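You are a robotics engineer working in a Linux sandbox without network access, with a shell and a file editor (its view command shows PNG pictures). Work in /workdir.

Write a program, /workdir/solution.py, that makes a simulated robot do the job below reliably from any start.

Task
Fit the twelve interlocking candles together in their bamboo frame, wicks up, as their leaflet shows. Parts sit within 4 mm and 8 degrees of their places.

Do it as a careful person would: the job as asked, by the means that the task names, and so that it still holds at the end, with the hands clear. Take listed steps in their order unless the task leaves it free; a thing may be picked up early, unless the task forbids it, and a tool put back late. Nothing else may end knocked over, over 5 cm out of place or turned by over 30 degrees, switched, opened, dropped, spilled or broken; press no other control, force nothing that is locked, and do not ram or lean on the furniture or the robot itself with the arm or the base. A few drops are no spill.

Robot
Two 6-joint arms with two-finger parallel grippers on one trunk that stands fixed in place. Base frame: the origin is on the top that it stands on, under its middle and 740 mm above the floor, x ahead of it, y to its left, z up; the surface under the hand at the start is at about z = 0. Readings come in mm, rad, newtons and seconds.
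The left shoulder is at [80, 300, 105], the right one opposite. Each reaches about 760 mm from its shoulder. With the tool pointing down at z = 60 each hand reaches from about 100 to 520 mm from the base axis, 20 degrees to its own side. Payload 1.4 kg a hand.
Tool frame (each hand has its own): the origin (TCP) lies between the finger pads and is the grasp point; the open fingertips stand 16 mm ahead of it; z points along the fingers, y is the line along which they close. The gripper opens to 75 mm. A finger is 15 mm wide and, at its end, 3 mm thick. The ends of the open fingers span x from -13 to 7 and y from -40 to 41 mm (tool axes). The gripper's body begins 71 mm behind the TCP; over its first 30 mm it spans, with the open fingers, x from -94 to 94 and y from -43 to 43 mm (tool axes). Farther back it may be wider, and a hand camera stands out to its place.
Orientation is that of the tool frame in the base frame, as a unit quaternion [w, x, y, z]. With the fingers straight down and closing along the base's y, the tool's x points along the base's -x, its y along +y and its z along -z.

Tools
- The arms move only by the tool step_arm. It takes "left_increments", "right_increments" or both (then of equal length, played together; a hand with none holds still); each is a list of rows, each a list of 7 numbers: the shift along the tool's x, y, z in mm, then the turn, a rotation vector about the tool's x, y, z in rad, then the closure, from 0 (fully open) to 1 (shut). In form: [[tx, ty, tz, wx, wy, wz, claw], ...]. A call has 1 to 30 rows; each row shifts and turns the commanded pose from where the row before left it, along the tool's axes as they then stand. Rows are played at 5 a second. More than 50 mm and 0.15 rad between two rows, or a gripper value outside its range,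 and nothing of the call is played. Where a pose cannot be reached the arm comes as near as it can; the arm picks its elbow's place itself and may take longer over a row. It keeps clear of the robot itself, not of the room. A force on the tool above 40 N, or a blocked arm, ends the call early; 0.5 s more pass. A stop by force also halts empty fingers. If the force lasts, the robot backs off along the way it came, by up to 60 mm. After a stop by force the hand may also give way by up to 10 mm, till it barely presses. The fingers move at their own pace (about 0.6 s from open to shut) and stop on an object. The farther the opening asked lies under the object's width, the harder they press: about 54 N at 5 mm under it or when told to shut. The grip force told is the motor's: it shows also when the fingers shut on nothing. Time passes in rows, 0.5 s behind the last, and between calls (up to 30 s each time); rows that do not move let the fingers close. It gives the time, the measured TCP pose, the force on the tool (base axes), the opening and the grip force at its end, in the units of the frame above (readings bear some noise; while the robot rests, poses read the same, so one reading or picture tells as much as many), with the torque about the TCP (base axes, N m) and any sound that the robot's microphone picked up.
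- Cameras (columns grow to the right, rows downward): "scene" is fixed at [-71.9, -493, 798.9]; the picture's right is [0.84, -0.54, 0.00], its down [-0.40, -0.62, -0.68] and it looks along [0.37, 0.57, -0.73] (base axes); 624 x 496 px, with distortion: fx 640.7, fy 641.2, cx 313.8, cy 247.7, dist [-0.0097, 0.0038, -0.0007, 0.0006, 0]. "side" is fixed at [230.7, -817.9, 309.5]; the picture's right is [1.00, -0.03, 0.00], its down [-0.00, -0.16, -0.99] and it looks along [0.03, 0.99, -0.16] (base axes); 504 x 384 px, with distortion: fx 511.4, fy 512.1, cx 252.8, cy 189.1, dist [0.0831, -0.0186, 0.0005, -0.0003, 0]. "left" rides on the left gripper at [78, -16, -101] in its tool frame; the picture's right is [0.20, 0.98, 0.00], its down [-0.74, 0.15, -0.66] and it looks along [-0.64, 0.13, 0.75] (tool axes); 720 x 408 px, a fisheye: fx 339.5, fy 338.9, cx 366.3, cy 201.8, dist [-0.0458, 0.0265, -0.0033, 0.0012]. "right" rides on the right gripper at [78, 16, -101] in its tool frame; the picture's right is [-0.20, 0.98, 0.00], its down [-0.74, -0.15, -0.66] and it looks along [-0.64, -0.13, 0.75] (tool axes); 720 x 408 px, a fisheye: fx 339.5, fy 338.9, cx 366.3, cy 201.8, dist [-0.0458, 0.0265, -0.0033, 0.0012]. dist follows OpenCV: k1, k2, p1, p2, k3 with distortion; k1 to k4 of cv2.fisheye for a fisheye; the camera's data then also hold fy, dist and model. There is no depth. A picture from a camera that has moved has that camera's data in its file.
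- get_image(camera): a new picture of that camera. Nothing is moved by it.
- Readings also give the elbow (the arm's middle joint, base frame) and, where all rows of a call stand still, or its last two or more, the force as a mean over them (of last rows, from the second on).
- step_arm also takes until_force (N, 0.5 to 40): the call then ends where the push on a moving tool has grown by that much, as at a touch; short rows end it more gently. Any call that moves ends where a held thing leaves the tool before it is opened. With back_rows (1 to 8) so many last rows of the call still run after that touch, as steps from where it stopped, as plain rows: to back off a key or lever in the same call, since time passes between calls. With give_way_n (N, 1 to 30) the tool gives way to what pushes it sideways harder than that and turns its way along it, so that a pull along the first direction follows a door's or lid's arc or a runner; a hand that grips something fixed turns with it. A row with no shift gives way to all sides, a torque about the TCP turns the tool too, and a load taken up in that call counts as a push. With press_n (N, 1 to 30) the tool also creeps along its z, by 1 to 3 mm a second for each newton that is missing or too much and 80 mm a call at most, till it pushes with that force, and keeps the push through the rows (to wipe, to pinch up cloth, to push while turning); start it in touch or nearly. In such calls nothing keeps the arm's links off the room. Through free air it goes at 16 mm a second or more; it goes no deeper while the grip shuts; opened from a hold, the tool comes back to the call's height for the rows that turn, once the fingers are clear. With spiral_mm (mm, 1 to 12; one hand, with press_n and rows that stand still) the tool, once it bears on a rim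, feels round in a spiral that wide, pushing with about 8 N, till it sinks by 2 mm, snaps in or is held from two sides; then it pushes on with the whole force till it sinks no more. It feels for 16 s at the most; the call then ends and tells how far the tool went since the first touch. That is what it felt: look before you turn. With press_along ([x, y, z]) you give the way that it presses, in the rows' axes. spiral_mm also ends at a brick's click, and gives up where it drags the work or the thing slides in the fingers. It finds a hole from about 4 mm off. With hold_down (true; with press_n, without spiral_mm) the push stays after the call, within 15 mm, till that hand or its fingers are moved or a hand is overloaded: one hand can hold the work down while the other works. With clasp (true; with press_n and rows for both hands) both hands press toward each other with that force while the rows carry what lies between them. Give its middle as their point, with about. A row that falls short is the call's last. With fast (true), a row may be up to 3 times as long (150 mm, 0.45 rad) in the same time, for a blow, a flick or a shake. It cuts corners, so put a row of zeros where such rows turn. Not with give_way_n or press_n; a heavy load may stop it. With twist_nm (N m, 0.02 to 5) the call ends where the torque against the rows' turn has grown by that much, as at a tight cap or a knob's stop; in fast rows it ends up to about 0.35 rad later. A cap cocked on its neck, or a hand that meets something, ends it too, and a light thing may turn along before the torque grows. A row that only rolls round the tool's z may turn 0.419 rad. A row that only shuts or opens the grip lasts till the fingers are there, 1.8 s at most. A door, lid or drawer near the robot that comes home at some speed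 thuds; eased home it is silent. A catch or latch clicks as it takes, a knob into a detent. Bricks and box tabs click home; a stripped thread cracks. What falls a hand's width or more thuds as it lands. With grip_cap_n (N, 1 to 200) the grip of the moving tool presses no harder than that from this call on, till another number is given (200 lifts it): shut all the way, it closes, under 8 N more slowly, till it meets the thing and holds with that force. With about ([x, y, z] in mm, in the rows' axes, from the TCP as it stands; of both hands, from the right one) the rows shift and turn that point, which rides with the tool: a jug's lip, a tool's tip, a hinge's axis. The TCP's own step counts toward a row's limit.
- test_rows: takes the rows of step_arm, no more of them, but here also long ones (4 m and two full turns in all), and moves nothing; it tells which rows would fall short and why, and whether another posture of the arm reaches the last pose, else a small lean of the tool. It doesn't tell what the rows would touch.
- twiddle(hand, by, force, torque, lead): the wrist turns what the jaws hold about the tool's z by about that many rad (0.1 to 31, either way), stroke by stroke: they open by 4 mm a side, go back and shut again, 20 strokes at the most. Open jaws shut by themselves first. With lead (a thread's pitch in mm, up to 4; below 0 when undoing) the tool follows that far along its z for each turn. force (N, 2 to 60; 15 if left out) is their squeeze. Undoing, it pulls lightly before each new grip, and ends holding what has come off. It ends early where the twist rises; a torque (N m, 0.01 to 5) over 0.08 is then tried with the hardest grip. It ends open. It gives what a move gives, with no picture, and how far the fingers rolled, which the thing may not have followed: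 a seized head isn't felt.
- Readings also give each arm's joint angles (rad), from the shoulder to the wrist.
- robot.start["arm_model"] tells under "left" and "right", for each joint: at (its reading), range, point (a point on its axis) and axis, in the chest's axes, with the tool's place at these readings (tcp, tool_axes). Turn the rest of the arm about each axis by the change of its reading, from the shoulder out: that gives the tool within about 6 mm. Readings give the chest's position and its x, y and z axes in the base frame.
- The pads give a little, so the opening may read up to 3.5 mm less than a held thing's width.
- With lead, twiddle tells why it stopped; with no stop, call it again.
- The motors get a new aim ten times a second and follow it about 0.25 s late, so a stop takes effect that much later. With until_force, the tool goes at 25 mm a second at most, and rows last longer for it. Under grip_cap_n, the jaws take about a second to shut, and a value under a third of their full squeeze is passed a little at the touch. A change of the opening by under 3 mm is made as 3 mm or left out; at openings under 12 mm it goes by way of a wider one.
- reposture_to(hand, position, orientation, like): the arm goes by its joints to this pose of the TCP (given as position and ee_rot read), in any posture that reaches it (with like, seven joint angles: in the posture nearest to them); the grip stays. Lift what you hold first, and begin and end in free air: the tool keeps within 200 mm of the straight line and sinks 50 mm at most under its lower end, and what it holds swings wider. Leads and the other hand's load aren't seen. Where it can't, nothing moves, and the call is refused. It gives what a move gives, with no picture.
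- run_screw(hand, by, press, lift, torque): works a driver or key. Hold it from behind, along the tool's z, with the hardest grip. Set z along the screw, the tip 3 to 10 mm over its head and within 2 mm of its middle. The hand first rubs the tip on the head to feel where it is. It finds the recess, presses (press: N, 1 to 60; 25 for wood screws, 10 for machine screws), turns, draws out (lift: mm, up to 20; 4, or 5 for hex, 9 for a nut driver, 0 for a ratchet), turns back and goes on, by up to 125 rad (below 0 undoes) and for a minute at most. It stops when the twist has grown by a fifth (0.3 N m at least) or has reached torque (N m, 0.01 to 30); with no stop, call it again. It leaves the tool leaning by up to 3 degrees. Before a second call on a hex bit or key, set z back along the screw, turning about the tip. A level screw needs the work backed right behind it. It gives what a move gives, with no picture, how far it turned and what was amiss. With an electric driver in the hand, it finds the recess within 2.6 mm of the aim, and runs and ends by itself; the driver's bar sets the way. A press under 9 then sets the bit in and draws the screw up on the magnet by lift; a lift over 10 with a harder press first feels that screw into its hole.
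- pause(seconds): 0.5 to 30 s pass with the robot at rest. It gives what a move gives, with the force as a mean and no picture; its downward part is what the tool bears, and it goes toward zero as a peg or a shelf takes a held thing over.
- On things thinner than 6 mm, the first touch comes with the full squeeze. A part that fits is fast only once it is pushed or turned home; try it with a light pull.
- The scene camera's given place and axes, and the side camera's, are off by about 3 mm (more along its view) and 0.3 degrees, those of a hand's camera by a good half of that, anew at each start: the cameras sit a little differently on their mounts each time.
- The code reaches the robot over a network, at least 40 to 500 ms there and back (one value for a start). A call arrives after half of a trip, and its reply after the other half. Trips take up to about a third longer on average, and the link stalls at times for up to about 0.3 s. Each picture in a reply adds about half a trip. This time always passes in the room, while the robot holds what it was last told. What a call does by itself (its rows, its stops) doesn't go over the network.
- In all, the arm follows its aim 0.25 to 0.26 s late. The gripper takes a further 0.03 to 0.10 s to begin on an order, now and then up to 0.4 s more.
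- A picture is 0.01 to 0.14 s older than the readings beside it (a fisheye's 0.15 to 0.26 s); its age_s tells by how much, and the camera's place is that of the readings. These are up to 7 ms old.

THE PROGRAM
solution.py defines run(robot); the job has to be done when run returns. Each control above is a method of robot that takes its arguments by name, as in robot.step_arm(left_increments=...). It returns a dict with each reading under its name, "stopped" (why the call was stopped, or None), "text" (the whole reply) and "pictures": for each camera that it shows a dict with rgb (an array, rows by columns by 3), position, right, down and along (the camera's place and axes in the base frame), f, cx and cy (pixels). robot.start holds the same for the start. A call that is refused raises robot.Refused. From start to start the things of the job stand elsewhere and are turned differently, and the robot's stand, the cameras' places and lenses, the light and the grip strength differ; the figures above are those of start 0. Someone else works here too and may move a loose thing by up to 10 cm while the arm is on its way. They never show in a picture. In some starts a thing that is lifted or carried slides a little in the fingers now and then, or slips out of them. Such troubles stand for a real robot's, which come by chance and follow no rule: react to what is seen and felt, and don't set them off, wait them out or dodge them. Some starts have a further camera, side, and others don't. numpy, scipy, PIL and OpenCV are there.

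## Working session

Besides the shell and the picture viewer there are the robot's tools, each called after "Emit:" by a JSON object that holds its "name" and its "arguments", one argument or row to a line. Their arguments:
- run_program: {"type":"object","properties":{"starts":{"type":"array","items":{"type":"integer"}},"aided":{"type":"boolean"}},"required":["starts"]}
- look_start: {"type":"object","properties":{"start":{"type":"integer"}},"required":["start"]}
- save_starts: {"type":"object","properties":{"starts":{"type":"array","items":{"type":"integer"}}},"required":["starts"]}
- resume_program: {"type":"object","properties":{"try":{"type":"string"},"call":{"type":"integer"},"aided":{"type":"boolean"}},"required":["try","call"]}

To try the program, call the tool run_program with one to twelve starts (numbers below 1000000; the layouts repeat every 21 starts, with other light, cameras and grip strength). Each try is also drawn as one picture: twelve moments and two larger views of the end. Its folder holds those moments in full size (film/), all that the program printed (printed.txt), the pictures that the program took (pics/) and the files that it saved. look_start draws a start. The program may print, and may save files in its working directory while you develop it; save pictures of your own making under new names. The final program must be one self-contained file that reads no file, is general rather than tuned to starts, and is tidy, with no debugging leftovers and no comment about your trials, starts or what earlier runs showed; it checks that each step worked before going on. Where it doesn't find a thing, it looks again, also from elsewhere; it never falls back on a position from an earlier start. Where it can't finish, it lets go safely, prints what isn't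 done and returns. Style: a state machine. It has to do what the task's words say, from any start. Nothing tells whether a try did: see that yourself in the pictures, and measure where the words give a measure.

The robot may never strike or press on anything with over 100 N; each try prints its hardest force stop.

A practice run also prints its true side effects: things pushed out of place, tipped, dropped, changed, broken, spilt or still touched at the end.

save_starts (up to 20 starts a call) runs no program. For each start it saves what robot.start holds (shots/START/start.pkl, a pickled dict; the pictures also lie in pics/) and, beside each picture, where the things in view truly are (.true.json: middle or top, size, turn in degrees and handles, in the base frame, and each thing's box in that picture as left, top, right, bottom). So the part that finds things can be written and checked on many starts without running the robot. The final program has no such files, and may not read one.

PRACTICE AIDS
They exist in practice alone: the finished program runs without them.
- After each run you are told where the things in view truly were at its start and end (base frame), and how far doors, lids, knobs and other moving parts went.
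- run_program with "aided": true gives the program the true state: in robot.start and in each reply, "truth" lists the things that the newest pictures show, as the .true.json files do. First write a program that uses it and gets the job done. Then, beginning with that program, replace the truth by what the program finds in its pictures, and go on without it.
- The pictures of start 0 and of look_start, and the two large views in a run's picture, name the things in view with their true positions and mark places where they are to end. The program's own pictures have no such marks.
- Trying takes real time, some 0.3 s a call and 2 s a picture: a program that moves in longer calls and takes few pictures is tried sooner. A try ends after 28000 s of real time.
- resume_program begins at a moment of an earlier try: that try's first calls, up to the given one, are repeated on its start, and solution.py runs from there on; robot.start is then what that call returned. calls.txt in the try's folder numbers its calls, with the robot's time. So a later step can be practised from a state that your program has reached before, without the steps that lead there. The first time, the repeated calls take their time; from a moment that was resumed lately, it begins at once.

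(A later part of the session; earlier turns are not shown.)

```bash
cd /workdir && cat src/f_map.py src/g_room.py
```

```text
# ---------------------------------------------------------------- the map of the parts

PLANAR = [0, 1, 5]


def fit_floor(view, body):
    """The error that is left in a fitted pose however many edges it has, since edges are never seen quite true."""
    way = body.middle() - view.eye
    pixel, size = np.linalg.norm(way) / view.focal[0], body.shape.box[1, 1] - body.shape.box[0, 1]
    depth = 0.3 * pixel / size * way
    return block_diag(np.outer(depth, depth) + (0.2 * pixel) ** 2 * np.eye(3), (0.3 * pixel / size) ** 2 * np.eye(3))


class Map:
    """Where the parts stand and what the arms' readings miss, in one Kalman filter."""

    def __init__(self, arms):
        self.arms = arms
        self.frame = Body("frame", FrameShape())
        self.candles = {name: Body(name, CandleShape(sides)) for name, sides in CANDLES.items()}
        self.bodies = [*self.candles.values(), self.frame]
        self.placed = []
        size = len(Arm.ERROR_SPREAD)
        self.rows = {arm: np.arange(size) + i * size for i, arm in enumerate(arms)}
        self.rows.update({body: np.arange(3) + len(arms) * size + 3 * i for i, body in enumerate(self.bodies)})
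        self.covariance = np.diag(np.r_[np.tile(Arm.ERROR_SPREAD, len(arms)), np.ones(3 * len(self.bodies))] ** 2)

    def known(self):
        return [body for body in self.bodies if body.pose is not None]

    def others(self, body):
        return [other for other in self.known() if other is not body]

    def inside(self):
        return [self.candles[name] for name in self.placed]

    def put(self, body, where, shift=60.0, yaw=20 * DEG):
        """Starts the body's estimate afresh."""
        body.pose, rows = where, self.rows[body]
        self.covariance[rows, :] = self.covariance[:, rows] = 0.0
        self.covariance[rows, rows] = np.array([shift, shift, yaw]) ** 2

    def attach(self, candle, where, shift, yaw):
        """Starts the estimate of a candle in the frame afresh: apart from these errors, it is as sure as the frame's."""
        self.put(candle, where, shift, yaw)
        x, y = where[:2, 3] - self.frame.pose[:2, 3]
        link = np.eye(len(self.covariance))
        link[np.ix_(self.rows[candle], self.rows[self.frame])] = [(1, 0, -y), (0, 1, x), (0, 0, 1)]
        self.covariance = link @ self.covariance @ link.T

    def loosen(self, bodies, shift, yaw):
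        """Allows for these bodies having moved as one."""
        effect = np.zeros((len(self.covariance), 3))
        for body in bodies:
            x, y = body.pose[:2, 3] - bodies[0].pose[:2, 3]
            effect[self.rows[body]] = np.array([(1, 0, -y), (0, 1, x), (0, 0, 1)]) * (shift, shift, yaw)
        self.covariance += effect @ effect.T

    def doubt(self, arm, measured):
        """How unsure the height and the tilt of the arm's camera are: about 1 once the arm is well known."""
        slopes = arm.error_slopes(measured + arm.errors[:6])
        variance = np.diag(slopes @ self.covariance[np.ix_(self.rows[arm], self.rows[arm])] @ slopes.T)
        return float(np.clip(math.sqrt(max(variance[2] / 16, variance[3:5].max() / (1.5 * DEG) ** 2)), 1.0, 4.0))

    def absorb(self, arm, measured, view, carried=()):
        """Finds the parts in a picture that the arm took at these joint readings, and learns from them.

        What it carries is given in the tool's axes. Gives the names of the parts that were seen.
        Afterwards the view holds its camera's fitted pose."""
        view.pose = arm.tool(measured + arm.errors[:6]) @ arm.lens
        loose, seen = self.doubt(arm, measured), {}
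        in_hand = [body.name for body in carried]
        for group in (self.candles.values(), [self.frame]):
            hiding = [body.at(view.pose @ inverse(arm.lens) @ body.pose) for body in carried]
            for body in group:
                if body.name not in in_hand:
                    others = [seen.get(other, other) for other in self.others(body)] + hiding
                    found = self.locate(view, body, others, loose)
                    if found:
                        seen[body] = found
            if seen:
                self.notice_moves(view, seen, loose)
                fit, slopes = self.fit(arm, measured, view, seen, hiding)
        if seen:
            self.update(fit, slopes)
            arm.play = arm.linkage.solve(inverse(arm.foot()) @ view.pose @ inverse(arm.lens)) - measured - arm.errors[:6]
        return [body.name for body in seen]

    def locate(self, view, body, others, loose):
        """The body as the view shows it: near its place on the map, or else wherever its colour is."""
        unsettled = body.name not in self.placed and not body.tumbled
        if body.pose is not None and np.linalg.norm(body.middle() - view.eye) < 480:
            match = track(view, body, others, loose)
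            if match.body and (not unsettled or body is self.frame or not shows_whole(view, match.body, others)
                               or np.linalg.norm(body.middle() - view.eye) > 0.8 * body.told_from):
                return match.body
            if match.body:
                turned = best_turn(view, match.body, others, loose)
                match = turned if turned.evidence > match.evidence + 2 else match
                if not self.has_rival(view, match, 6.0, others, loose):
                    return self.adopt(view, body, match.body, loose)
                body.pose = None
        for spot in colour_spots(view, body.name) if unsettled else ():
            clear = [other for other in others if np.linalg.norm(other.middle()[:2] - spot[:2]) > 25 or other.name == "frame"]
            match = detect(view, body, spot, clear, loose)
            if (match.support > (0.66 if body is self.frame else 0.72) and shows_whole(view, match.body, clear)
                    and not self.has_rival(view, match, 0.0, clear, loose)):
                return self.adopt(view, body, match.body, loose)
        return None

    def has_rival(self, view, match, lead, others, loose):
        """Whether another loose candle explains what was found better, by more than the lead."""
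        merit = match.evidence + 20 * colour_match(view, match.body) + lead
        for rival in self.candles.values() if match.body.name != "frame" else ():
            colour = colour_match(view, rival.at(match.body.pose))
            if rival.name not in [match.body.name, *self.placed] and colour > 0.1:
                if best_turn(view, rival.at(match.body.pose), others, loose).evidence + 20 * colour > merit:
                    return True
        return False

    def adopt(self, view, body, found, loose):
        """Takes a body that was found afresh onto the map, unless it is there already."""
        middle = view.on_level(view.project(found.middle()), body.shape.box[1, 2] / 2)[0]
        where = flat_pose(*middle[:2], yaw_of(found.pose))
        body.told_from = np.linalg.norm(middle - view.eye)
        if body.pose is not None:
            if body is self.frame and abs(wrap(yaw_of(where) - yaw_of(body.pose))) > math.pi / 2:
                where, found.pose = where @ turn("z", math.pi), found.pose @ turn("z", math.pi)
            step = difference(where, body.pose)
            if np.linalg.norm(step[:3]) < 12 * loose ** 2 and np.linalg.norm(step[3:]) < 8 * DEG:
                return found
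        self.put(body, where)
        for candle in self.inside() if body is self.frame else ():
            self.attach(candle, self.seat(candle), 1.5, 2 * DEG)
        return found

    def notice_moves(self, view, seen, loose):
        """Allows for the bodies that stand off their places on the map, more than the others do, having been moved."""
        steps = {body: view.on_level(view.project(found.middle()), body.middle()[2])[0] - body.middle() for body, found in seen.items()}
        common, allowed = (np.median(list(steps.values()), axis=0), 2.0) if len(seen) > 2 else (0.0, 5.0)
        for body, step in steps.items():
            limit = loose * (allowed + 0.01 * np.linalg.norm(body.middle() - view.eye))
            if np.linalg.norm(step - common) > limit or abs(wrap(yaw_of(seen[body].pose) - yaw_of(body.pose))) > 5 * DEG * loose:
                self.loosen([body] + (self.inside() if body is self.frame else []), 10.0, 8 * DEG)

    def fit(self, arm, measured, view, seen, hiding):
        """Fits the camera and the seen bodies together, starting from their single fits."""
        angles = measured + arm.errors[:6]
        slopes = np.zeros((6 * len(seen) + 6, len(self.covariance)))
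        for i, body in enumerate(seen):
            slopes[6 * i + np.array(PLANAR), self.rows[body]] = 1.0
        slopes[-6:, self.rows[arm]] = arm.error_slopes(angles)
        play = slopes[-6:, self.rows[arm][:6]] * Arm.PLAY_SPREAD
        covariance = slopes @ self.covariance @ slopes.T + block_diag(
            *(fit_floor(view, found) for found in seen.values()), play @ play.T + spread(0.4, 0.05 * DEG))
        priors = [body.pose for body in seen] + [arm.tool(angles) @ arm.lens]
        hiding = hiding + [body for body in self.known() if body not in seen]
        return Fit(view, list(seen.values()), covariance, priors, hiding), slopes

    def update(self, fit, slopes):
        reach = self.covariance @ slopes.T
        step = reach @ fit.pull
        self.covariance -= reach @ fit.stiffness @ reach.T
        self.covariance = (self.covariance + self.covariance.T) / 2
        for arm in self.arms:
            arm.errors = arm.errors + step[self.rows[arm]]
            self.covariance[self.rows[arm], self.rows[arm]] += (0.02 * Arm.ERROR_SPREAD) ** 2
        for body in self.known():
            x, y, yaw = step[self.rows[body]]
            body.pose = nudged(body.pose, (x, y, 0, 0, 0, yaw))

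    def allow_for_jostling(self):
        """Allows for the frame, and each candle in it, having been shifted a little."""
        if self.frame.pose is not None:
            self.loosen([self.frame] + self.inside(), 1.0, 0.5 * DEG)
        for candle in self.inside():
            self.loosen([candle], 0.7, 1.0 * DEG)

    def seat(self, candle, inward=0.0):
        """The candle's place in the frame, moved by so much away from any wall beside it."""
        place = slot(candle.name)
        beside_wall = np.abs(place[:2, 3]) + PITCH > FRAME_INNER
        return self.frame.pose @ pose(np.r_[-inward * np.sign(place[:2, 3]) * beside_wall, 0.0]) @ place

    def entry(self, candle):
        """The pose, close to the candle's place, in which it passes between its neighbours with the most room."""
        place = self.seat(candle)
        near = [other for other in self.inside() if np.linalg.norm(self.seat(other)[:3, 3] - place[:3, 3]) < 1.6 * PITCH]
        if not near:
            return self.seat(candle, 1.0)
        place[:2, 3] += np.mean([(other.pose - self.seat(other))[:2, 3] for other in near], axis=0)
        shifts = level_grid(*[np.arange(-2.1, 2.2, 0.15)] * 2, 0.0).reshape(-1, 3)
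        options = []
        for yaw in np.arange(-3, 3.1, 0.5) * DEG:
            rim = apply(place @ turn("z", yaw), np.c_[candle.shape.outline, np.full(len(candle.shape.outline), 8.0)])
            room = np.min([other.distance(rim + shifts[:, None]).min(axis=1) for other in near], axis=0)
            merit = np.minimum(room, 1.1) - 0.1 * (shifts ** 2).sum(axis=1) - 0.1 * (HALF * yaw) ** 2
            options.append((merit.max(), pose(shifts[merit.argmax()]) @ place @ turn("z", yaw)))
        return max(options, key=lambda option: option[0])[1]

    def admit(self, view, candle, where):
        """Counts the candle as placed, on the frame's floor along the line on which the view shows it."""
        top = view.on_level(view.project(apply(where, HEIGHT * UP)), FRAME_FLOOR + HEIGHT)[0]
        self.attach(candle, flat_pose(*top[:2], yaw_of(where), FRAME_FLOOR), 0.4, 0.5 * DEG)
        self.placed.append(candle.name)

    def sighting(self, view, candle):
        """The pose in which the view shows the candle upright in or over its place in the frame, or None."""
        best, others = NO_MATCH, self.others(candle)
        for height in (0, 4, 8, 12):
            start = raised(self.seat(candle), height)
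            rough = search(view, candle.at(start), np.array([-2, 0, 2]) * DEG, 3.0, others)
            match = fitted(view, rough, spread(1.5, 2 * DEG, rise=3.0), others, start) if rough else NO_MATCH
            if match.support > max(best.support + 0.03, 0.63) and match.count >= 80 and colour_match(view, match.body, others) > 0.15:
                best = match
        return best.body and best.body.pose


# ---------------------------------------------------------------- what else is on and round the table

LEAFLET_LEAN, LEAFLET_HEIGHT, KIT_HEIGHT = 31 * DEG, 290.0, 125.0
LEVELS = np.arange(0.0, 420, 6)


class Room:
    """Keeps the arms off whatever is not bare table: the wall at the left, the leaflets that lean back at the far
    side, the other kit at the right, and the robot's own posts."""

    def __init__(self, views, bodies, arms):
        cells = level_grid(TABLE_XS, TABLE_YS, 0.0)
        x, y = cells[..., 0], cells[..., 1]
        bare = np.zeros(x.shape, bool)
        for view in views:
            tint, shown = view.from_above(0.0)
            bare |= ndimage.binary_opening(is_table(tint) & shown, np.ones((3, 3)))
        labels, _ = ndimage.label(bare)
        bare = labels == np.bincount(labels[bare]).argmax()
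        self.wall = self.find_wall(bare)
        beyond = y > np.polyval(self.wall, x)
        for body in bodies:
            bare |= body.distance(cells + (0, 0, 5)) < 10
        posts = np.zeros(x.shape)
        for centre, radius, height in [((0, 0), 52, 55), ((0, 0), 38, 420), *((arm.foot_place(), 46, 80) for arm in arms)]:
            posts = np.maximum(posts, height * (np.hypot(x - centre[0], y - centre[1]) < radius))
        plates = (x < 110) & (np.abs(y) > 185) | (np.hypot(x, y) < 75) | (x < 0)
        taken = ndimage.binary_opening(~bare & ~beyond & ~plates, np.ones((7, 7)))
        behind = np.cumsum(taken & (x > 480), axis=0) * CELL
        leaflets = np.minimum(behind / math.tan(LEAFLET_LEAN), LEAFLET_HEIGHT) * taken
        boards = np.zeros(x.shape, np.uint8)
        for outline in cv2.findContours(np.uint8(taken & (y < -70) & (x < 490)), cv2.RETR_EXTERNAL, cv2.CHAIN_APPROX_SIMPLE)[0]:
            cv2.fillConvexPoly(boards, cv2.convexHull(outline), 1)
        kit = np.where(ndimage.binary_erosion(boards, iterations=2), KIT_HEIGHT, 25.0 * boards)
        self.heights = np.max([posts, leaflets, kit, 25.0 * taken, 3.0 * plates, 1000.0 * beyond], axis=0)
        solid = self.heights[..., None] > np.maximum(LEVELS, 5)
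        self.field = (ndimage.distance_transform_edt(~solid, (CELL, CELL, LEVELS[1])) - CELL / 2).astype(np.float32)
        self.field[solid] = -ndimage.distance_transform_cdt(solid)[solid] * CELL

    @staticmethod
    def find_wall(bare):
        """The line y(x) along which the bare table ends at the left."""
        rows = np.flatnonzero((TABLE_XS > 120) & (TABLE_XS < 600) & bare.any(axis=1))
        xs, ys = TABLE_XS[rows], np.array([TABLE_YS[bare[row]].max() for row in rows]) + CELL / 2
        lines = [np.polyfit(xs[[a, b]], ys[[a, b]], 1) for a, b in itertools.combinations(range(0, len(xs), 8), 2)]
        on_line = max((np.abs(np.polyval(line, xs) - ys) < 4 for line in lines), key=np.sum)
        return np.polyfit(xs[on_line], ys[on_line], 1)

    def distance(self, points):
        place = (points - (TABLE_XS[0], TABLE_YS[0], 0.0)) / (CELL, CELL, LEVELS[1])
        return ndimage.map_coordinates(self.field, place.T, order=1, mode="nearest")
```

```bash
cd /workdir && cat src/h_plan.py
```

```text
# ---------------------------------------------------------------- grips and ways

GRIP_DEPTH, GRIP_WIDTH, RELEASE_OPENING, APPROACH_OPENING = 12.0, 2 * HALF, 41.0, 50.0
PICK_RISE, SLOT_RISE, ARRIVAL_RISE = GRIP_DEPTH + 16.0, HEIGHT + 5.0, HEIGHT + 13.0
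TILTS, STEEP_TILTS, LEANS = (0, 8, -8, 16, -16, 24, 32), (-24, -32, 40, 48), (8, -8, 16, -16, 24, -24)
PARKED = {"left": np.array([0.0, -0.4, 1.95, 1.45, 1.57, 0.0]), "right": np.array([0.15, -0.4, 1.85, 1.45, 1.57, 0.0])}

# A way to take a candle: from which of its four sides, tilted about the line of closing, leaning across it (degrees).
Pinch = collections.namedtuple("Pinch", "quarter tilt lean")
PLAIN = [Pinch(*key) for key in itertools.product(range(4), TILTS, [0])]
AWKWARD = [Pinch(*key) for key in itertools.product(range(4), TILTS + STEEP_TILTS, (0, *LEANS))]

# What to do with a candle. The grip is the tool's pose in its axes. Without a spot on the table, it goes into the frame.
Plan = collections.namedtuple("Plan", "candle arm pinch grip spot")


@functools.lru_cache(maxsize=None)
def grip_of(candle, pinch):
    """The tool's pose, in the candle's axes, that pinches it by two flat cheeks, just behind any knob on them."""
    turned, tilt, lean = turn("z", pinch.quarter * math.pi / 2), pinch.tilt * DEG, pinch.lean * DEG
    knobs = [centre @ turned[:2, :2] for centre in candle.shape.knobs]
    setback = max([2.0] + [KNOB_RADIUS + 2.3 - x for x, y in knobs if abs(y) > HALF])
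    corner = (-setback - GRIP_DEPTH * math.tan(max(tilt, 0)), 0, 6 - GRIP_DEPTH + 11.7 * math.sin(max(-tilt, 0)))
    pivot = pose((0, 0, HEIGHT - 6 - 7 * abs(math.sin(lean)))) @ turn("x", lean)
    return turned @ pivot @ pose(corner) @ turn("x", math.pi) @ turn("y", -tilt) @ pose((-FINGER_FRONT, 0, -FINGER_TIP))


def ball_gap(first, second):
    return (np.linalg.norm(first[:, None, :3] - second[:, :3], axis=2) - first[:, 3:] - second[:, 3]).min()


class Planner:
    """Chooses arm, grip and way so that the arm keeps clear of everything."""

    def __init__(self, world, room):
        self.world, self.room = world, room
        self.failed = set()
        self.idle = {}
        self.refresh()

    def refresh(self, present=False):
        """Notes where the arms stand in each other's way: parked, or where they are now."""
        for arm, other in itertools.permutations(self.world.arms):
            self.idle[arm] = other.balls(other.angles() if present else PARKED[other.side], FULL_OPENING)[:40]

    def slack(self, arm, angles, opening, bodies, load=None):
        """By how many mm the arm, with its load (points in the tool's axes), is clearer than it has to be."""
        balls = arm.balls(angles, opening)
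        if load is not None:
            balls = np.vstack([balls, np.c_[apply(arm.tool(angles), load), np.zeros(len(load))]])
        hand = balls[16:]
        gaps = [(self.room.distance(balls[3:, :3]) - balls[3:, 3]).min() - 7, (hand[:, 2] - hand[:, 3]).min() - 2,
                ball_gap(hand, balls[:6]) - 8, ball_gap(balls[:40], self.idle[arm]) - 25]
        low = hand[hand[:, 2] - hand[:, 3] < 110]
        for body in bodies if len(low) else ():
            if np.abs(low[:, :2] - body.pose[:2, 3]).max(axis=1).min() < body.shape.radius + 45:
                gaps.append((body.distance(low[:, :3]) - low[:, 3]).min() - 2)
        return min(gaps)

    def station(self, arm, tool, rises, opening, bodies):
        """How good it is for the tool to go straight down through these heights over a pose; below 0 if it can't."""
        postures = []
        for rise in rises:
            postures.append(arm.solve(raised(tool, rise), 0.03))
            if postures[-1] is None:
                return -math.inf
        least = math.inf
        for angles in postures:
            least = min(least, self.slack(arm, angles, opening, bodies))
            if least < 0:
                return least
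        joints = min(map(arm.slack, postures)) - 0.06
        return min(least, 12.0) + 25 * min(joints, 0.1) if joints >= 0 else 80 * joints

    def pick_merit(self, arm, tool, bodies):
        return self.station(arm, tool, (0.0, PICK_RISE), APPROACH_OPENING, bodies)

    def insertion_merit(self, arm, tool, bodies):
        return self.station(arm, tool, (SLOT_RISE, GRIP_DEPTH + 14.0), GRIP_WIDTH + 8, bodies)

    def release_rise(self, arm, tool, bodies):
        """How far over its seat a candle has to be let go, for the fingers to stay over its neighbours."""
        tips = apply(tool, np.vstack([hand_balls(arm.side, opening)[:, :3] for opening in (GRIP_WIDTH - 2, RELEASE_OPENING + 2)]))
        tips = tips[tips[:, 2] < 80]
        near = [body for body in bodies if body.distance(tips).min() < 25]
        return next((rise for rise in np.arange(0.5, 25, 0.5)
                     if all(body.distance(tips + rise * UP).min() > 1.2 for body in near)), 25.0)

    def drawback(self, candle, arm, pinch):
        """What speaks against a pinch: its slant, and that it or one like it has failed."""
        failures = [key for key in self.failed if key[:2] == (candle, arm) and key[2].quarter == pinch.quarter]
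        return 0.2 * abs(pinch.tilt) + 0.35 * abs(pinch.lean) + 4 * len(failures) + 50 * ((candle, arm, pinch) in failures)

    def picks(self, candle, pinches, ignored=None):
        """The merit of each way in which the candle can be taken from where it stands."""
        bodies = [body for body in self.world.others(candle) if body is not ignored]
        merits = {(arm, pinch): self.pick_merit(arm, candle.pose @ grip_of(candle, pinch), bodies)
                  for arm, pinch in itertools.product(self.world.arms, pinches)}
        return {(arm, pinch): merit - self.drawback(candle, arm, pinch)
                - 50 * arm.crowds_foot(candle.pose @ grip_of(candle, pinch), APPROACH_OPENING)
                for (arm, pinch), merit in merits.items() if merit >= 0}

    def insertions(self, candle):
        """The merit of each way in which the candle can be brought into its place in the frame."""
        bodies, result = self.world.others(candle), {}
        for arm, pinch in itertools.product(self.world.arms, PLAIN):
            tool = self.world.seat(candle) @ grip_of(candle, pinch)
            merit = self.insertion_merit(arm, tool, bodies)
            if merit >= 0:
                result[arm, pinch] = merit - 0.3 * self.release_rise(arm, tool, bodies) - 0.5 * self.drawback(candle, arm, pinch)
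        return result

    def choose(self, candle, active):
        """The plan that takes the candle into the frame; else to a better spot; else that clears the way to it."""
        self.refresh()
        insertions, picks = self.insertions(candle), self.picks(candle, PLAIN)
        direct = {key: merit + insertions[key] + (key[0] is active) for key, merit in picks.items() if key in insertions}
        if direct and max(direct.values()) > -20:
            arm, pinch = max(direct, key=direct.get)
            return Plan(candle, arm, pinch, grip_of(candle, pinch), None)
        if not insertions:
            return None
        plan = self.detour(candle, self.picks(candle, AWKWARD), candle.middle())
        loose = [other for other in self.world.others(candle) if other.name in CANDLES and other.name not in self.world.placed]
        for other in sorted(loose, key=lambda other: np.linalg.norm(other.middle() - candle.middle()))[:3]:
            if plan is None and self.picks(candle, AWKWARD, ignored=other):
                plan = self.detour(other, self.picks(other, AWKWARD), other.middle(), away_from=candle.middle())
        return plan

    def reach_in(self, candle, plan):
        """A plan with which the hand gets at the candle in the frame: this one, if it does."""
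        if plan and plan.candle is candle and plan.spot is None:
            return plan
        self.refresh()
        insertions = self.insertions(candle)
        arm, pinch = max(insertions, key=insertions.get, default=(None, None))
        return arm and Plan(candle, arm, pinch, grip_of(candle, pinch), None)

    def put_aside(self, plan, hold, start):
        """The plan that sets the candle in hand down: upright if the arm can, else as it was taken."""
        self.refresh()
        upright = self.detour(plan.candle, {(plan.arm, plan.pinch._replace(lean=0)): 0.0}, start, grip=inverse(hold))
        return upright or self.detour(plan.candle, {(plan.arm, plan.pinch): 0.0}, start)

    def free_spots(self, candle, start, away_from):
        """Roomy spots on the table, those on the way from the start to the frame first."""
        spots = level_grid(np.arange(150, 460, 20), np.arange(-140, 400, 20), HEIGHT / 2).reshape(-1, 3)
        room = np.min([self.room.distance(spots) - 15] + [body.distance(spots) for body in self.world.others(candle)], axis=0)
        way = sum(np.linalg.norm(spots - end, axis=1) for end in [start] + [body.middle() for body in self.world.known()[-1:]])
        merit = np.where(room > 38, np.minimum(room, 65) - 0.08 * way, -math.inf)
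        if away_from is not None:
            merit[np.linalg.norm(spots - away_from, axis=1) < 140] = -math.inf
        while merit.max() > -math.inf:
            spot = spots[merit.argmax()]
            merit[np.linalg.norm(spots - spot, axis=1) < 50] = -math.inf
            yield spot

    def detour(self, candle, picks, start, away_from=None, grip=None):
        """The plan that sets the candle down on a spot from which it can be taken again in a better way."""
        bodies, options = self.world.others(candle), []
        insertions = {} if self.world.frame.pose is None else self.insertions(candle)
        firsts, seconds = (sorted(merits, key=merits.get, reverse=True)[:8] for merits in (picks, insertions))
        grips = {key: grip_of(candle, key[1]) if grip is None else grip for key in firsts}
        for spot in self.free_spots(candle, start, away_from) if firsts else ():
            for yaw in np.arange(0, 360, 20) * DEG:
                goal = flat_pose(*spot[:2], yaw)
                downs = {key: self.pick_merit(key[0], goal @ grips[key], bodies) for key in firsts}
                merits = {key: picks[key] + 0.5 * down for key, down in downs.items() if down >= 2}
                if merits:
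                    agains = {key: self.pick_merit(key[0], goal @ grip_of(candle, key[1]), bodies) for key in seconds}
                    onward = max([again + insertions[key] for key, again in agains.items() if again >= 3], default=-50.0)
                    best = max(merits, key=merits.get)
                    options.append((merits[best] + onward, onward, Plan(candle, *best, grips[best], goal)))
            if sum(onward > 0 or not seconds for _, onward, _ in options) >= 8:
                break
        return max(options, key=lambda option: option[0])[2] if options else None

    def lookouts(self, point, active):
        """Arms and joint angles from which a hand's camera looks down on the point, from different sides."""
        self.refresh()
        for twist, arm in itertools.product((0, 90, -90, 45, -45), sorted(self.world.arms, key=lambda arm: arm is not active)):
            way = point[:2] - arm.foot_place()
            turned = flat_pose(*point[:2], math.atan2(way[1], way[0]) + twist * DEG, point[2])
            for tilt, lean in itertools.product((0, 15, 30), (0, 15, -15)):
                angles = arm.solve(turned @ turn("z", -twist * DEG) @ turn("y", -tilt * DEG) @ turn("x", lean * DEG)
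                                   @ turn("z", twist * DEG) @ TOOL_DOWN @ pose((25, 0, -95)))
                if angles is not None and self.slack(arm, angles, FULL_OPENING, self.world.known()) > 5:
                    yield arm, angles
                    break

    def route(self, arm, goal, opening, load=None):
        """True joint angles that lead to the goal, closely spaced where the way is tight; None if no way is found."""
        self.refresh(present=True)
        bodies = self.world.known()
        return Route(arm, goal, lambda angles: self.slack(arm, angles, opening, bodies, load)).find()


class Route:
    """The search for a way between two postures that keeps the more clear the farther it is from them."""

    def __init__(self, arm, goal, slack):
        self.arm, self.slack, self.ends = arm, slack, (arm.angles(), goal)
        self.floors = [min(slack(angles) - 1.5, 0.0) for angles in self.ends]
        self.end_marks = [self.marks(angles) for angles in self.ends]

    def marks(self, angles):
        return apply(self.arm.tool(angles), [(0, 0, FINGER_TIP), (90, 0, -110), (-90, 0, -70), (-44, 0, -190)])

    def leg(self, start, end):
        """The postures after the start on a straight line to the end, or None if that line isn't clear."""
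        travel = np.linalg.norm(self.marks(start) - self.marks(end), axis=1).max() + 20 * np.abs(end - start).max() + 1e-6
        postures, share, slack = [], 0.0, self.slack(start)
        while share < 1:
            share = min(1.0, share + np.clip(1.5 * slack, 8.0, 45.0) / travel)
            postures.append(start + share * (end - start))
            marks, slack = self.marks(postures[-1]), self.slack(postures[-1])
            if slack < min(10.0, *(floor + 0.15 * np.linalg.norm(marks - end_marks, axis=1).min()
                                   for floor, end_marks in zip(self.floors, self.end_marks))):
                return None
        return postures

    def through(self, corners):
        postures = []
        for start, end in zip(corners, corners[1:]):
            leg = self.leg(start, end)
            if leg is None:
                return None
            postures += leg
        return postures

    def find(self):
        start, goal = self.ends
        for height in (75, 100, 125, 150, 180):
            tops = [self.arm.solve_leaning(raised(tool, max(height - tool[2, 3], 0.0))) for tool in map(self.arm.tool, self.ends)]
            postures = all(top is not None for top in tops) and self.through([start, *tops, goal])
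            if postures:
                return postures
        corners = self.explore()
        return corners and self.through(self.shortened(corners))

    def explore(self):
        """Grows a random tree of clear legs from each end until the two meet. Gives the corners of that way."""
        random, limits = np.random.default_rng(0), self.arm.linkage.limits + self.arm.errors[:6, None]
        trees = [[[end]] for end in self.ends]
        for attempt in range(1500):
            own, other = trees[attempt % 2], trees[1 - attempt % 2]
            aim = self.ends[attempt % 2] + random.normal(0, random.uniform(0.05, 0.7), 6)
            branch = min(own, key=lambda branch: np.linalg.norm(branch[-1] - aim))
            step = np.clip(aim, limits[:, 0] + 0.04, limits[:, 1] - 0.04) - branch[-1]
            tip = branch[-1] + step * min(1.0, 0.4 / (np.linalg.norm(step) + 1e-9))
            if self.leg(branch[-1], tip):
                own.append(branch + [tip])
                nearest = min(other, key=lambda branch: np.linalg.norm(branch[-1] - tip))
                corners = (own[-1] + nearest[::-1])[::1 - 2 * (attempt % 2)]
                if self.leg(tip, nearest[-1]) and self.through(corners):
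                    return corners
        return None

    def shortened(self, corners):
        result, index = corners[:1], 0
        while index < len(corners) - 1:
            index = next(far for far in range(len(corners) - 1, index, -1) if self.leg(corners[index], corners[far]))
            result.append(corners[index])
        return result
```

```bash
cd /workdir && cat src/i_job.py
```

```text
# ---------------------------------------------------------------- the job

# Joint readings from which the hand cameras see the whole table.
SURVEY = {
    "left": [(0.85, 0.55, 1.1, 1.45, 2.2, -1.6), (0.75, -0.15, 2.15, 1.45, 2.3, -1.8), (0.3, 0.05, 1.75, 1.45, 2.2, -1.65),
             (0.25, 0.05, 1.8, 1.45, 2.05, -1.0), (-0.1, 0.15, 1.7, 1.45, 0.85, 1.25), (0.85, 0.3, 1.5, 1.45, 0.8, 0.75)],
    "right": [(0.6, 0.35, 1.3, 1.45, 1.0, 1.0), (0.25, 0.05, 1.6, 1.45, 1.1, 1.2), (0.2, -0.15, 1.9, 1.45, 0.95, 1.7),
              (-0.15, 0.1, 1.4, 1.45, 1.15, 1.75)],
}
SEARCH_POINTS = level_grid((150, 300, 450), (-120, 40, 200, 360), HEIGHT / 2).reshape(-1, 3)
ENTRY_HEIGHTS = HEIGHT + np.r_[np.arange(2.5, -3, -0.7), -4, -5.5, -7]
WALL_HEIGHT = FRAME_HEIGHT - FRAME_FLOOR


def misfit(first, second):
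    """How far apart two poses of a candle put the corners of its foot, seen from above."""
    corners = [(x, y, 0.0) for x in (-HALF, HALF) for y in (-HALF, HALF)]
    return np.linalg.norm((apply(first, corners) - apply(second, corners))[:, :2], axis=1).max()


def steps(start, end, size):
    """Even steps of at most this size that lead from the start to the end."""
    return np.linspace(start, end, 2 + int(abs(end - start) / size))[1:]


class GiveUp(Exception):
    """The job can't be finished."""


class Job:
    """The state machine: each state is a method that returns the next state.

    hold is the pose of the plan's candle in the tool's axes, while the hand has it."""

    def __init__(self, robot):
        self.robot = robot
        self.arms = [Arm(robot, side) for side in PARKED]
        self.world = Map(self.arms)
        self.planner = self.plan = self.candle = self.hold = self.failure = None
        self.table_views, self.footprints, self.last_seen = [], {}, {}
        self.tries, self.felt_heights = collections.Counter(), {}

    def run(self):
        state = self.survey
        while state:
            try:
                state = state()
            except Stopped as stop:
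                print(f"A move ended early: {stop}")
                state = self.recover
            except GiveUp as reason:
                self.failure = self.failure or str(reason)
                state = self.abandon

    # ------------------------------------------------------------ helpers

    def count(self, what, limit):
        """Counts a try at something for the present candle, and gives up beyond the limit."""
        self.tries[what, self.candle] += 1
        if self.tries[what, self.candle] > limit:
            raise GiveUp(f"too many tries to {what} the {self.candle.name} candle")
        return self.tries[what, self.candle]

    def picture(self, arm):
        reply = self.robot.get_image(camera=arm.side)
        return arm.view_of(reply["pictures"][arm.side])

    def look(self, in_slot=False):
        """Takes a picture with the working hand and learns from it. Gives the view and the names of what was seen.

        With in_slot, the present candle is taken to be about its place in the frame, and is left for the caller."""
        arm, view = self.arm, self.picture(self.arm)
        tool, held = view.pose @ inverse(arm.lens), []
        if self.hold is not None:
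            hold = find_held(view, self.candle, tool, self.hold)
            if hold is not None:
                self.hold, held = hold, [self.candle.name]
        aside = inverse(tool) @ self.world.seat(self.candle) if in_slot else self.hold
        return view, held + self.world.absorb(arm, arm.measured, view, [] if aside is None else [self.candle.at(aside)])

    def go(self, angles, opening):
        """Takes the working arm to these joint angles by a clear way."""
        load = None if self.hold is None else apply(self.hold, self.candle.shape.points[::8])
        way = self.planner.route(self.arm, angles, opening, load)
        if way is None:
            raise Stopped("no clear way")
        self.arm.settle(way, opening if self.hold is None else None)

    def hover(self, tool, height):
        """Brings the tool from close by to rest at this height over a pose."""
        self.arm.settle([self.arm.reach(raised(tool, height))])

    def rise(self, by):
        self.arm.glide(self.arm.tool(), steps(0, by, 8))

    def use(self, arm):
        """Makes this arm the working one, and parks the other."""
        if arm is not self.arm and np.abs(self.arm.angles() - PARKED[self.arm.side]).max() > 0.15:
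            self.go(PARKED[self.arm.side], APPROACH_OPENING)
        self.arm = arm

    def look_round(self, point, count, in_slot=False):
        """Looks at the point from up to so many sides. Yields each view."""
        for arm, angles in itertools.islice(self.planner.lookouts(point, self.arm), count):
            self.use(arm)
            self.go(angles, FULL_OPENING)
            yield self.look(in_slot)[0]

    def map_room(self):
        """Maps what is in the way, anew whenever a part was found for the first time."""
        new = {body: body.at(body.pose) for body in self.world.known() if body not in self.footprints}
        if new or self.planner is None:
            self.footprints.update(new)
            self.planner = Planner(self.world, Room(self.table_views, self.footprints.values(), self.arms))

    def lose(self, body, near):
        self.last_seen[body], body.pose, body.told_from = np.r_[near[:2], HEIGHT / 2], None, math.inf

    def note_failure(self):
        if self.plan:
            self.planner.failed.add(self.plan[:3])

    def pinch(self, tool, height):
        """Goes down from this height to the pose and shuts the fingers. Tells whether they hold the candle."""
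        arm, opening = self.arm, self.arm.width
        if arm.glide(tool, steps(height, 0, 6)) < 5:
            arm.set_opening(0)
            if -4 < arm.width - GRIP_WIDTH < 2 + 0.3 * abs(self.plan.pinch.lean):
                self.hold, self.candle.pose = between_pads(inverse(arm.tool()) @ self.candle.pose), None
                return True
            arm.set_opening(opening)
        arm.glide(tool, steps(0, height, 8))
        return False

    def entry_tool(self):
        return self.world.entry(self.candle) @ inverse(self.hold)

    def is_seated(self, candle, where):
        """Whether a candle that is seen at this pose stands on the frame's floor.

        A dark one merges with the gaps round it and looks higher than it is, so the fingertips have the last word."""
        rise, tilt = (9.0, 7 * DEG) if self.felt_heights.get(candle, math.inf) < 2.8 else (2.2, 4 * DEG)
        return where[2, 3] < FRAME_FLOOR + rise and tilt_of(where) < tilt

    def judge(self, view, where):
        """The state that follows when the view shows the present candle at this pose in or over its place."""
        if self.is_seated(self.candle, where):
            self.world.admit(view, self.candle, where)
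            return self.choose
        self.count("seat", 8)
        self.candle.pose, self.plan = where, self.planner.reach_in(self.candle, self.plan)
        if self.plan is None:
            raise GiveUp(f"no hand reaches the {self.candle.name} candle in the frame")
        self.use(self.plan.arm)
        if self.candle not in self.felt_heights:
            return self.press
        top = apply(where, HEIGHT * UP)
        level = FRAME_FLOOR + HEIGHT + self.felt_heights.pop(self.candle)
        self.candle.pose = pose(view.on_level(view.project(top), level)[0] - top) @ where
        return self.regrip

    # ------------------------------------------------------------ states

    def survey(self):
        """Looks over the whole table, and maps the parts and what else is in the way."""
        for arm in self.arms:
            arm.calibrate(self.robot.start["pictures"][arm.side])
        shots = []
        for arm in self.arms[::-1]:
            with contextlib.suppress(Stopped):
                arm.move([PARKED[arm.side]], opening=0)
        for arm in self.arms:
            for angles in [*SURVEY[arm.side], PARKED[arm.side]]:
                with contextlib.suppress(Stopped):
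                    arm.settle([np.array(angles)])
                    if angles is not PARKED[arm.side]:
                        shots.append((arm, arm.measured, self.picture(arm)))
        for _ in range(2):
            self.world.covariance *= 2
            for shot in shots:
                self.world.absorb(*shot)
        self.table_views, frame = [view for _, _, view in shots], self.world.frame
        if frame.pose is not None and sum(grain_side(view, frame) for view in self.table_views) < 0:
            frame.pose = frame.pose @ turn("z", math.pi)
        return self.choose

    def choose(self):
        """Takes up the leaflet's next candle, and plans the hand and the grip for it."""
        self.map_room()
        name = next((name for name in ORDER if name not in self.world.placed), None)
        if self.failure or name is None:
            return self.finish if self.failure else self.inspect
        self.candle, self.plan = self.world.candles[name], None
        self.count("take", 16)
        if self.candle.pose is None or self.world.frame.pose is None:
            return self.search
        plan = self.planner.choose(self.candle, self.arm)
        if plan is None:
            raise GiveUp(f"no way to take the {name} candle")
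        self.use(plan.arm)
        self.candle, self.plan = plan.candle, plan
        return self.approach

    def search(self):
        """Looks for the frame or the candle: round where it was last seen, then all over the table."""
        body = self.candle if self.world.frame.pose is not None else self.world.frame
        self.count("find", 8)
        near = self.last_seen.get(body, SEARCH_POINTS.mean(axis=0))
        points = sorted(SEARCH_POINTS, key=lambda point: np.linalg.norm(point - near))
        for point, count in [(near, 3)] + [(point, 2) for point in points]:
            for view in self.look_round(point, count):
                where = self.world.sighting(view, body) if body is self.candle and body.pose is None else None
                if where is not None:
                    return self.judge(view, where)
                if body.pose is not None:
                    return self.choose
        raise GiveUp(f"the {body.name} part is not to be found")

    def approach(self):
        """Brings the open hand over the candle, and makes sure that the candle is there and free."""
        arm, candle, grip = self.arm, self.candle, self.plan.grip
        self.go(arm.reach(raised(candle.pose @ grip, PICK_RISE)), APPROACH_OPENING)
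        for _ in range(3):
            if candle.name not in self.look()[1]:
                self.note_failure()
                self.lose(candle, (arm.tool() @ inverse(grip))[:3, 3])
                return self.choose
            off = misfit(arm.tool() @ inverse(grip), raised(candle.pose, PICK_RISE))
            if off > 15 or self.planner.pick_merit(arm, candle.pose @ grip, self.world.others(candle)) < -2.5:
                break
            self.hover(candle.pose @ grip, PICK_RISE)
            if off < 5:
                return self.grip
        return self.choose

    def grip(self):
        """Pinches the candle and lifts it."""
        tool = self.candle.pose @ self.plan.grip
        if not self.pinch(tool, PICK_RISE):
            if self.count("pinch", 12) % 2 == 0:
                self.note_failure()
            return self.choose
        self.arm.glide(tool, steps(0, PICK_RISE, 8))
        return self.carry

    def carry(self):
        """Takes the candle to over its place in the frame, or to over the spot on the table."""
        if self.plan.spot is None:
            self.go(self.arm.reach(raised(self.entry_tool(), ARRIVAL_RISE)), GRIP_WIDTH)
            return self.align
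        self.go(self.arm.reach(raised(self.plan.spot @ self.plan.grip, PICK_RISE)), GRIP_WIDTH)
        return self.set_down

    def align(self):
        """Holds the candle exactly over its place, by what the hand's camera shows of both."""
        arm, candle = self.arm, self.candle
        for attempt in range(5):
            seen = self.look()[1]
            if not {"frame", *self.world.placed} & set(seen):
                self.lose(self.world.frame, self.world.frame.middle())
                return self.put_aside
            tool = self.entry_tool()
            if candle.name not in seen or self.planner.insertion_merit(arm, tool, self.world.known()) < -2.5:
                self.note_failure()
                return self.put_aside
            off = misfit(arm.tool() @ self.hold, tool @ self.hold)
            if off > 15:
                self.count("follow the frame with", 6)
                return self.carry
            self.hover(tool, SLOT_RISE)
            if off < 2.5 and attempt:
                break
        if misfit(arm.tool() @ self.hold, tool @ self.hold) > 0.8:
            self.hover(tool, SLOT_RISE)
        return self.insert

    def insert(self):
        """Lowers the candle between its neighbours, then clear of the frame's wall as far as the fingers can follow."""
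        arm, candle = self.arm, self.candle
        if arm.glide(self.entry_tool(), ENTRY_HEIGHTS) > 4:
            return self.back_out
        height = ENTRY_HEIGHTS[-1]
        for inward in np.array([1.0, 2.0, 2.8]) + 0.5 * min(self.tries["seat", candle], 3):
            tool = self.world.seat(candle, inward) @ inverse(self.hold)
            last = self.planner.release_rise(arm, tool, self.world.known())
            past_wall = max(last, WALL_HEIGHT - 5)
            if arm.glide(tool, steps(height, past_wall, 2.5)) < 3:
                if last < past_wall:
                    arm.glide(tool, steps(past_wall, last, 3))
                return self.release
            height = past_wall + 9
            arm.glide(tool, [height])
        return self.back_out

    def back_out(self):
        """Lifts a candle that doesn't go down, to aim it afresh; if that doesn't help, to take it in another way."""
        tool = self.arm.tool()
        height = (tool @ self.hold)[2, 3] - FRAME_FLOOR
        self.arm.glide(tool, steps(0, ARRIVAL_RISE - height, 5))
        self.world.allow_for_jostling()
        if self.count("insert", 12) % 3 == 0:
            self.note_failure()
            return self.put_aside
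        self.hover(tool, ARRIVAL_RISE - height)
        return self.align

    def release(self):
        """Lets the candle go in the frame, and rises to where the camera shows it."""
        arm, tool = self.arm, self.world.seat(self.candle) @ inverse(self.hold)
        self.hold = None
        self.felt_heights.pop(self.candle, None)
        arm.set_opening(RELEASE_OPENING)
        self.rise(tool[2, 3] + SLOT_RISE - arm.tool()[2, 3])
        self.world.allow_for_jostling()
        arm.settle([arm.reach(raised(tool, SLOT_RISE))], APPROACH_OPENING + 10)
        return self.check

    def check(self):
        """Makes sure that the candle has gone all the way down in its place."""
        middle = self.world.seat(self.candle)[:3, 3] + HEIGHT * UP
        self.lose(self.candle, middle)
        for view in itertools.chain([self.look(in_slot=True)[0]], self.look_round(middle, 2, in_slot=True)):
            where = self.world.sighting(view, self.candle)
            if where is not None:
                return self.judge(view, where)
        return self.choose

    def press(self):
        """Pushes down a candle that seems to stand high, with a fingertip on each side of its wick, and feels its height."""
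        arm, candle, seat = self.arm, self.candle, self.world.seat(self.candle)
        tool = seat @ self.plan.grip
        tool[:3, 3] += apply(seat, HEIGHT * UP) - apply(tool, (1, 0, FINGER_TIP))
        self.go(arm.reach(raised(tool, PICK_RISE)), 12.0)
        for start, end in ((PICK_RISE, 8), (8, 2), (2, -4)):
            self.felt_heights[candle] = end + arm.glide(tool, np.r_[steps(start, end + 6, 5), steps(end + 6, end, 1.5), end])
            if self.felt_heights[candle] > end + 7:
                break
        arm.glide(tool, steps(end, PICK_RISE, 8))
        self.world.allow_for_jostling()
        arm.settle([arm.reach(raised(tool, PICK_RISE))], APPROACH_OPENING + 10)
        return self.check

    def regrip(self):
        """Takes hold again of a candle that has stayed up in its place."""
        arm, where = self.arm, self.candle.pose
        tool = flat_pose(*self.candle.middle()[:2], yaw_of(where), FRAME_FLOOR) @ self.plan.grip
        tool = raised(tool, max(where[2, 3] - FRAME_FLOOR, self.planner.release_rise(arm, tool, self.world.others(self.candle))))
        self.go(arm.reach(raised(tool, PICK_RISE)), APPROACH_OPENING)
        return self.back_out if self.pinch(tool, PICK_RISE) else self.check

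    def put_aside(self):
        """Plans to stand the candle in hand on the table."""
        plan = self.planner.put_aside(self.plan, self.hold, self.arm.tool()[:3, 3])
        if plan is None:
            raise GiveUp(f"no room to set the {self.candle.name} candle down")
        self.count("put aside", 8)
        self.plan = plan
        return self.carry

    def set_down(self):
        """Stands the candle on a free spot, to take it again in a better way."""
        arm, candle, spot = self.arm, self.candle, self.plan.spot
        self.look()
        tool = spot @ self.plan.grip
        lowest = apply(tool @ self.hold, candle.shape.points)[:, 2].min()
        if (tilt_of(tool @ self.hold) > (abs(self.plan.pinch.lean) + 10) * DEG
                or self.planner.slack(arm, arm.reach(tool), APPROACH_OPENING, self.world.known(), apply(self.hold, candle.shape.top)) < -2.5):
            return self.put_aside
        if arm.glide(tool, np.r_[steps(PICK_RISE, 4 - lowest, 6), 2 - lowest, -lowest, -1 - lowest]) > 8:
            arm.glide(tool, steps(10, PICK_RISE + 20, 8))
            return self.put_aside
        where = arm.tool() @ self.hold
        self.hold = None
        self.world.put(candle, flat_pose(*apply(where, HEIGHT / 2 * UP)[:2], yaw_of(where)), 5.0, 4 * DEG)
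        arm.set_opening(APPROACH_OPENING)
        arm.glide(tool, steps(0, PICK_RISE, 8))
        return self.choose

    def recover(self):
        """After a move that ended early: feels whether the candle is still in the hand, gets clear and goes on."""
        arm = self.arm
        self.tries["stop"] += 1
        if self.tries["stop"] > 40:
            return self.report
        arm.play_rows([arm.command] * 3)
        if self.hold is not None and arm.width < GRIP_WIDTH / 2:
            self.lose(self.candle, arm.tool()[:3, 3])
            self.hold = None
        else:
            self.note_failure()
        with contextlib.suppress(Stopped):
            self.rise(max(0.0, 90 - arm.tool()[2, 3]))
        self.world.allow_for_jostling()
        return self.choose if self.hold is None else self.put_aside

    def inspect(self):
        """Looks over the finished puzzle, and takes up again any candle that isn't seen to be seated."""
        doubted = dict.fromkeys(self.world.inside())
        for view in self.look_round(self.world.frame.middle() + 20 * UP, 3):
            for candle in list(doubted):
                where = self.world.sighting(view, candle)
                if where is not None:
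                    doubted[candle] = (view, where)
                    if self.is_seated(candle, where):
                        del doubted[candle]
            if not doubted:
                return self.finish
        self.candle, sight = next(iter(doubted.items()))
        self.count("inspect", 3)
        self.world.placed.remove(self.candle.name)
        self.lose(self.candle, self.candle.middle())
        self.plan = None
        return self.judge(*sight) if sight else self.choose

    def abandon(self):
        """Gets rid of a candle that is still in the hand: on a free spot, or else on whatever is under it."""
        self.tries["abandon"] += 1
        if self.hold is not None and self.tries["abandon"] == 1:
            return self.put_aside
        if self.hold is not None:
            tool = self.arm.tool()
            for depth in np.arange(8, tool[2, 3], 8):
                if self.arm.glide(tool, [4 - depth, -depth]) > 4:
                    break
            self.hold = None
            self.arm.set_opening(APPROACH_OPENING)
            self.rise(PICK_RISE)
        return self.finish

    def finish(self):
        """Takes the hand away from the work."""
        self.plan = None
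        self.go(PARKED[self.arm.side], APPROACH_OPENING)
        return self.report

    def report(self):
        missing = [name for name in ORDER if name not in self.world.placed]
        if missing:
            print(f"Not done ({self.failure or 'too many moves ended early'}). Not in the frame: {', '.join(missing)}.")
        else:
            print("All twelve candles stand in the frame.")
        return None


def run(robot):
    Job(robot).run()
```

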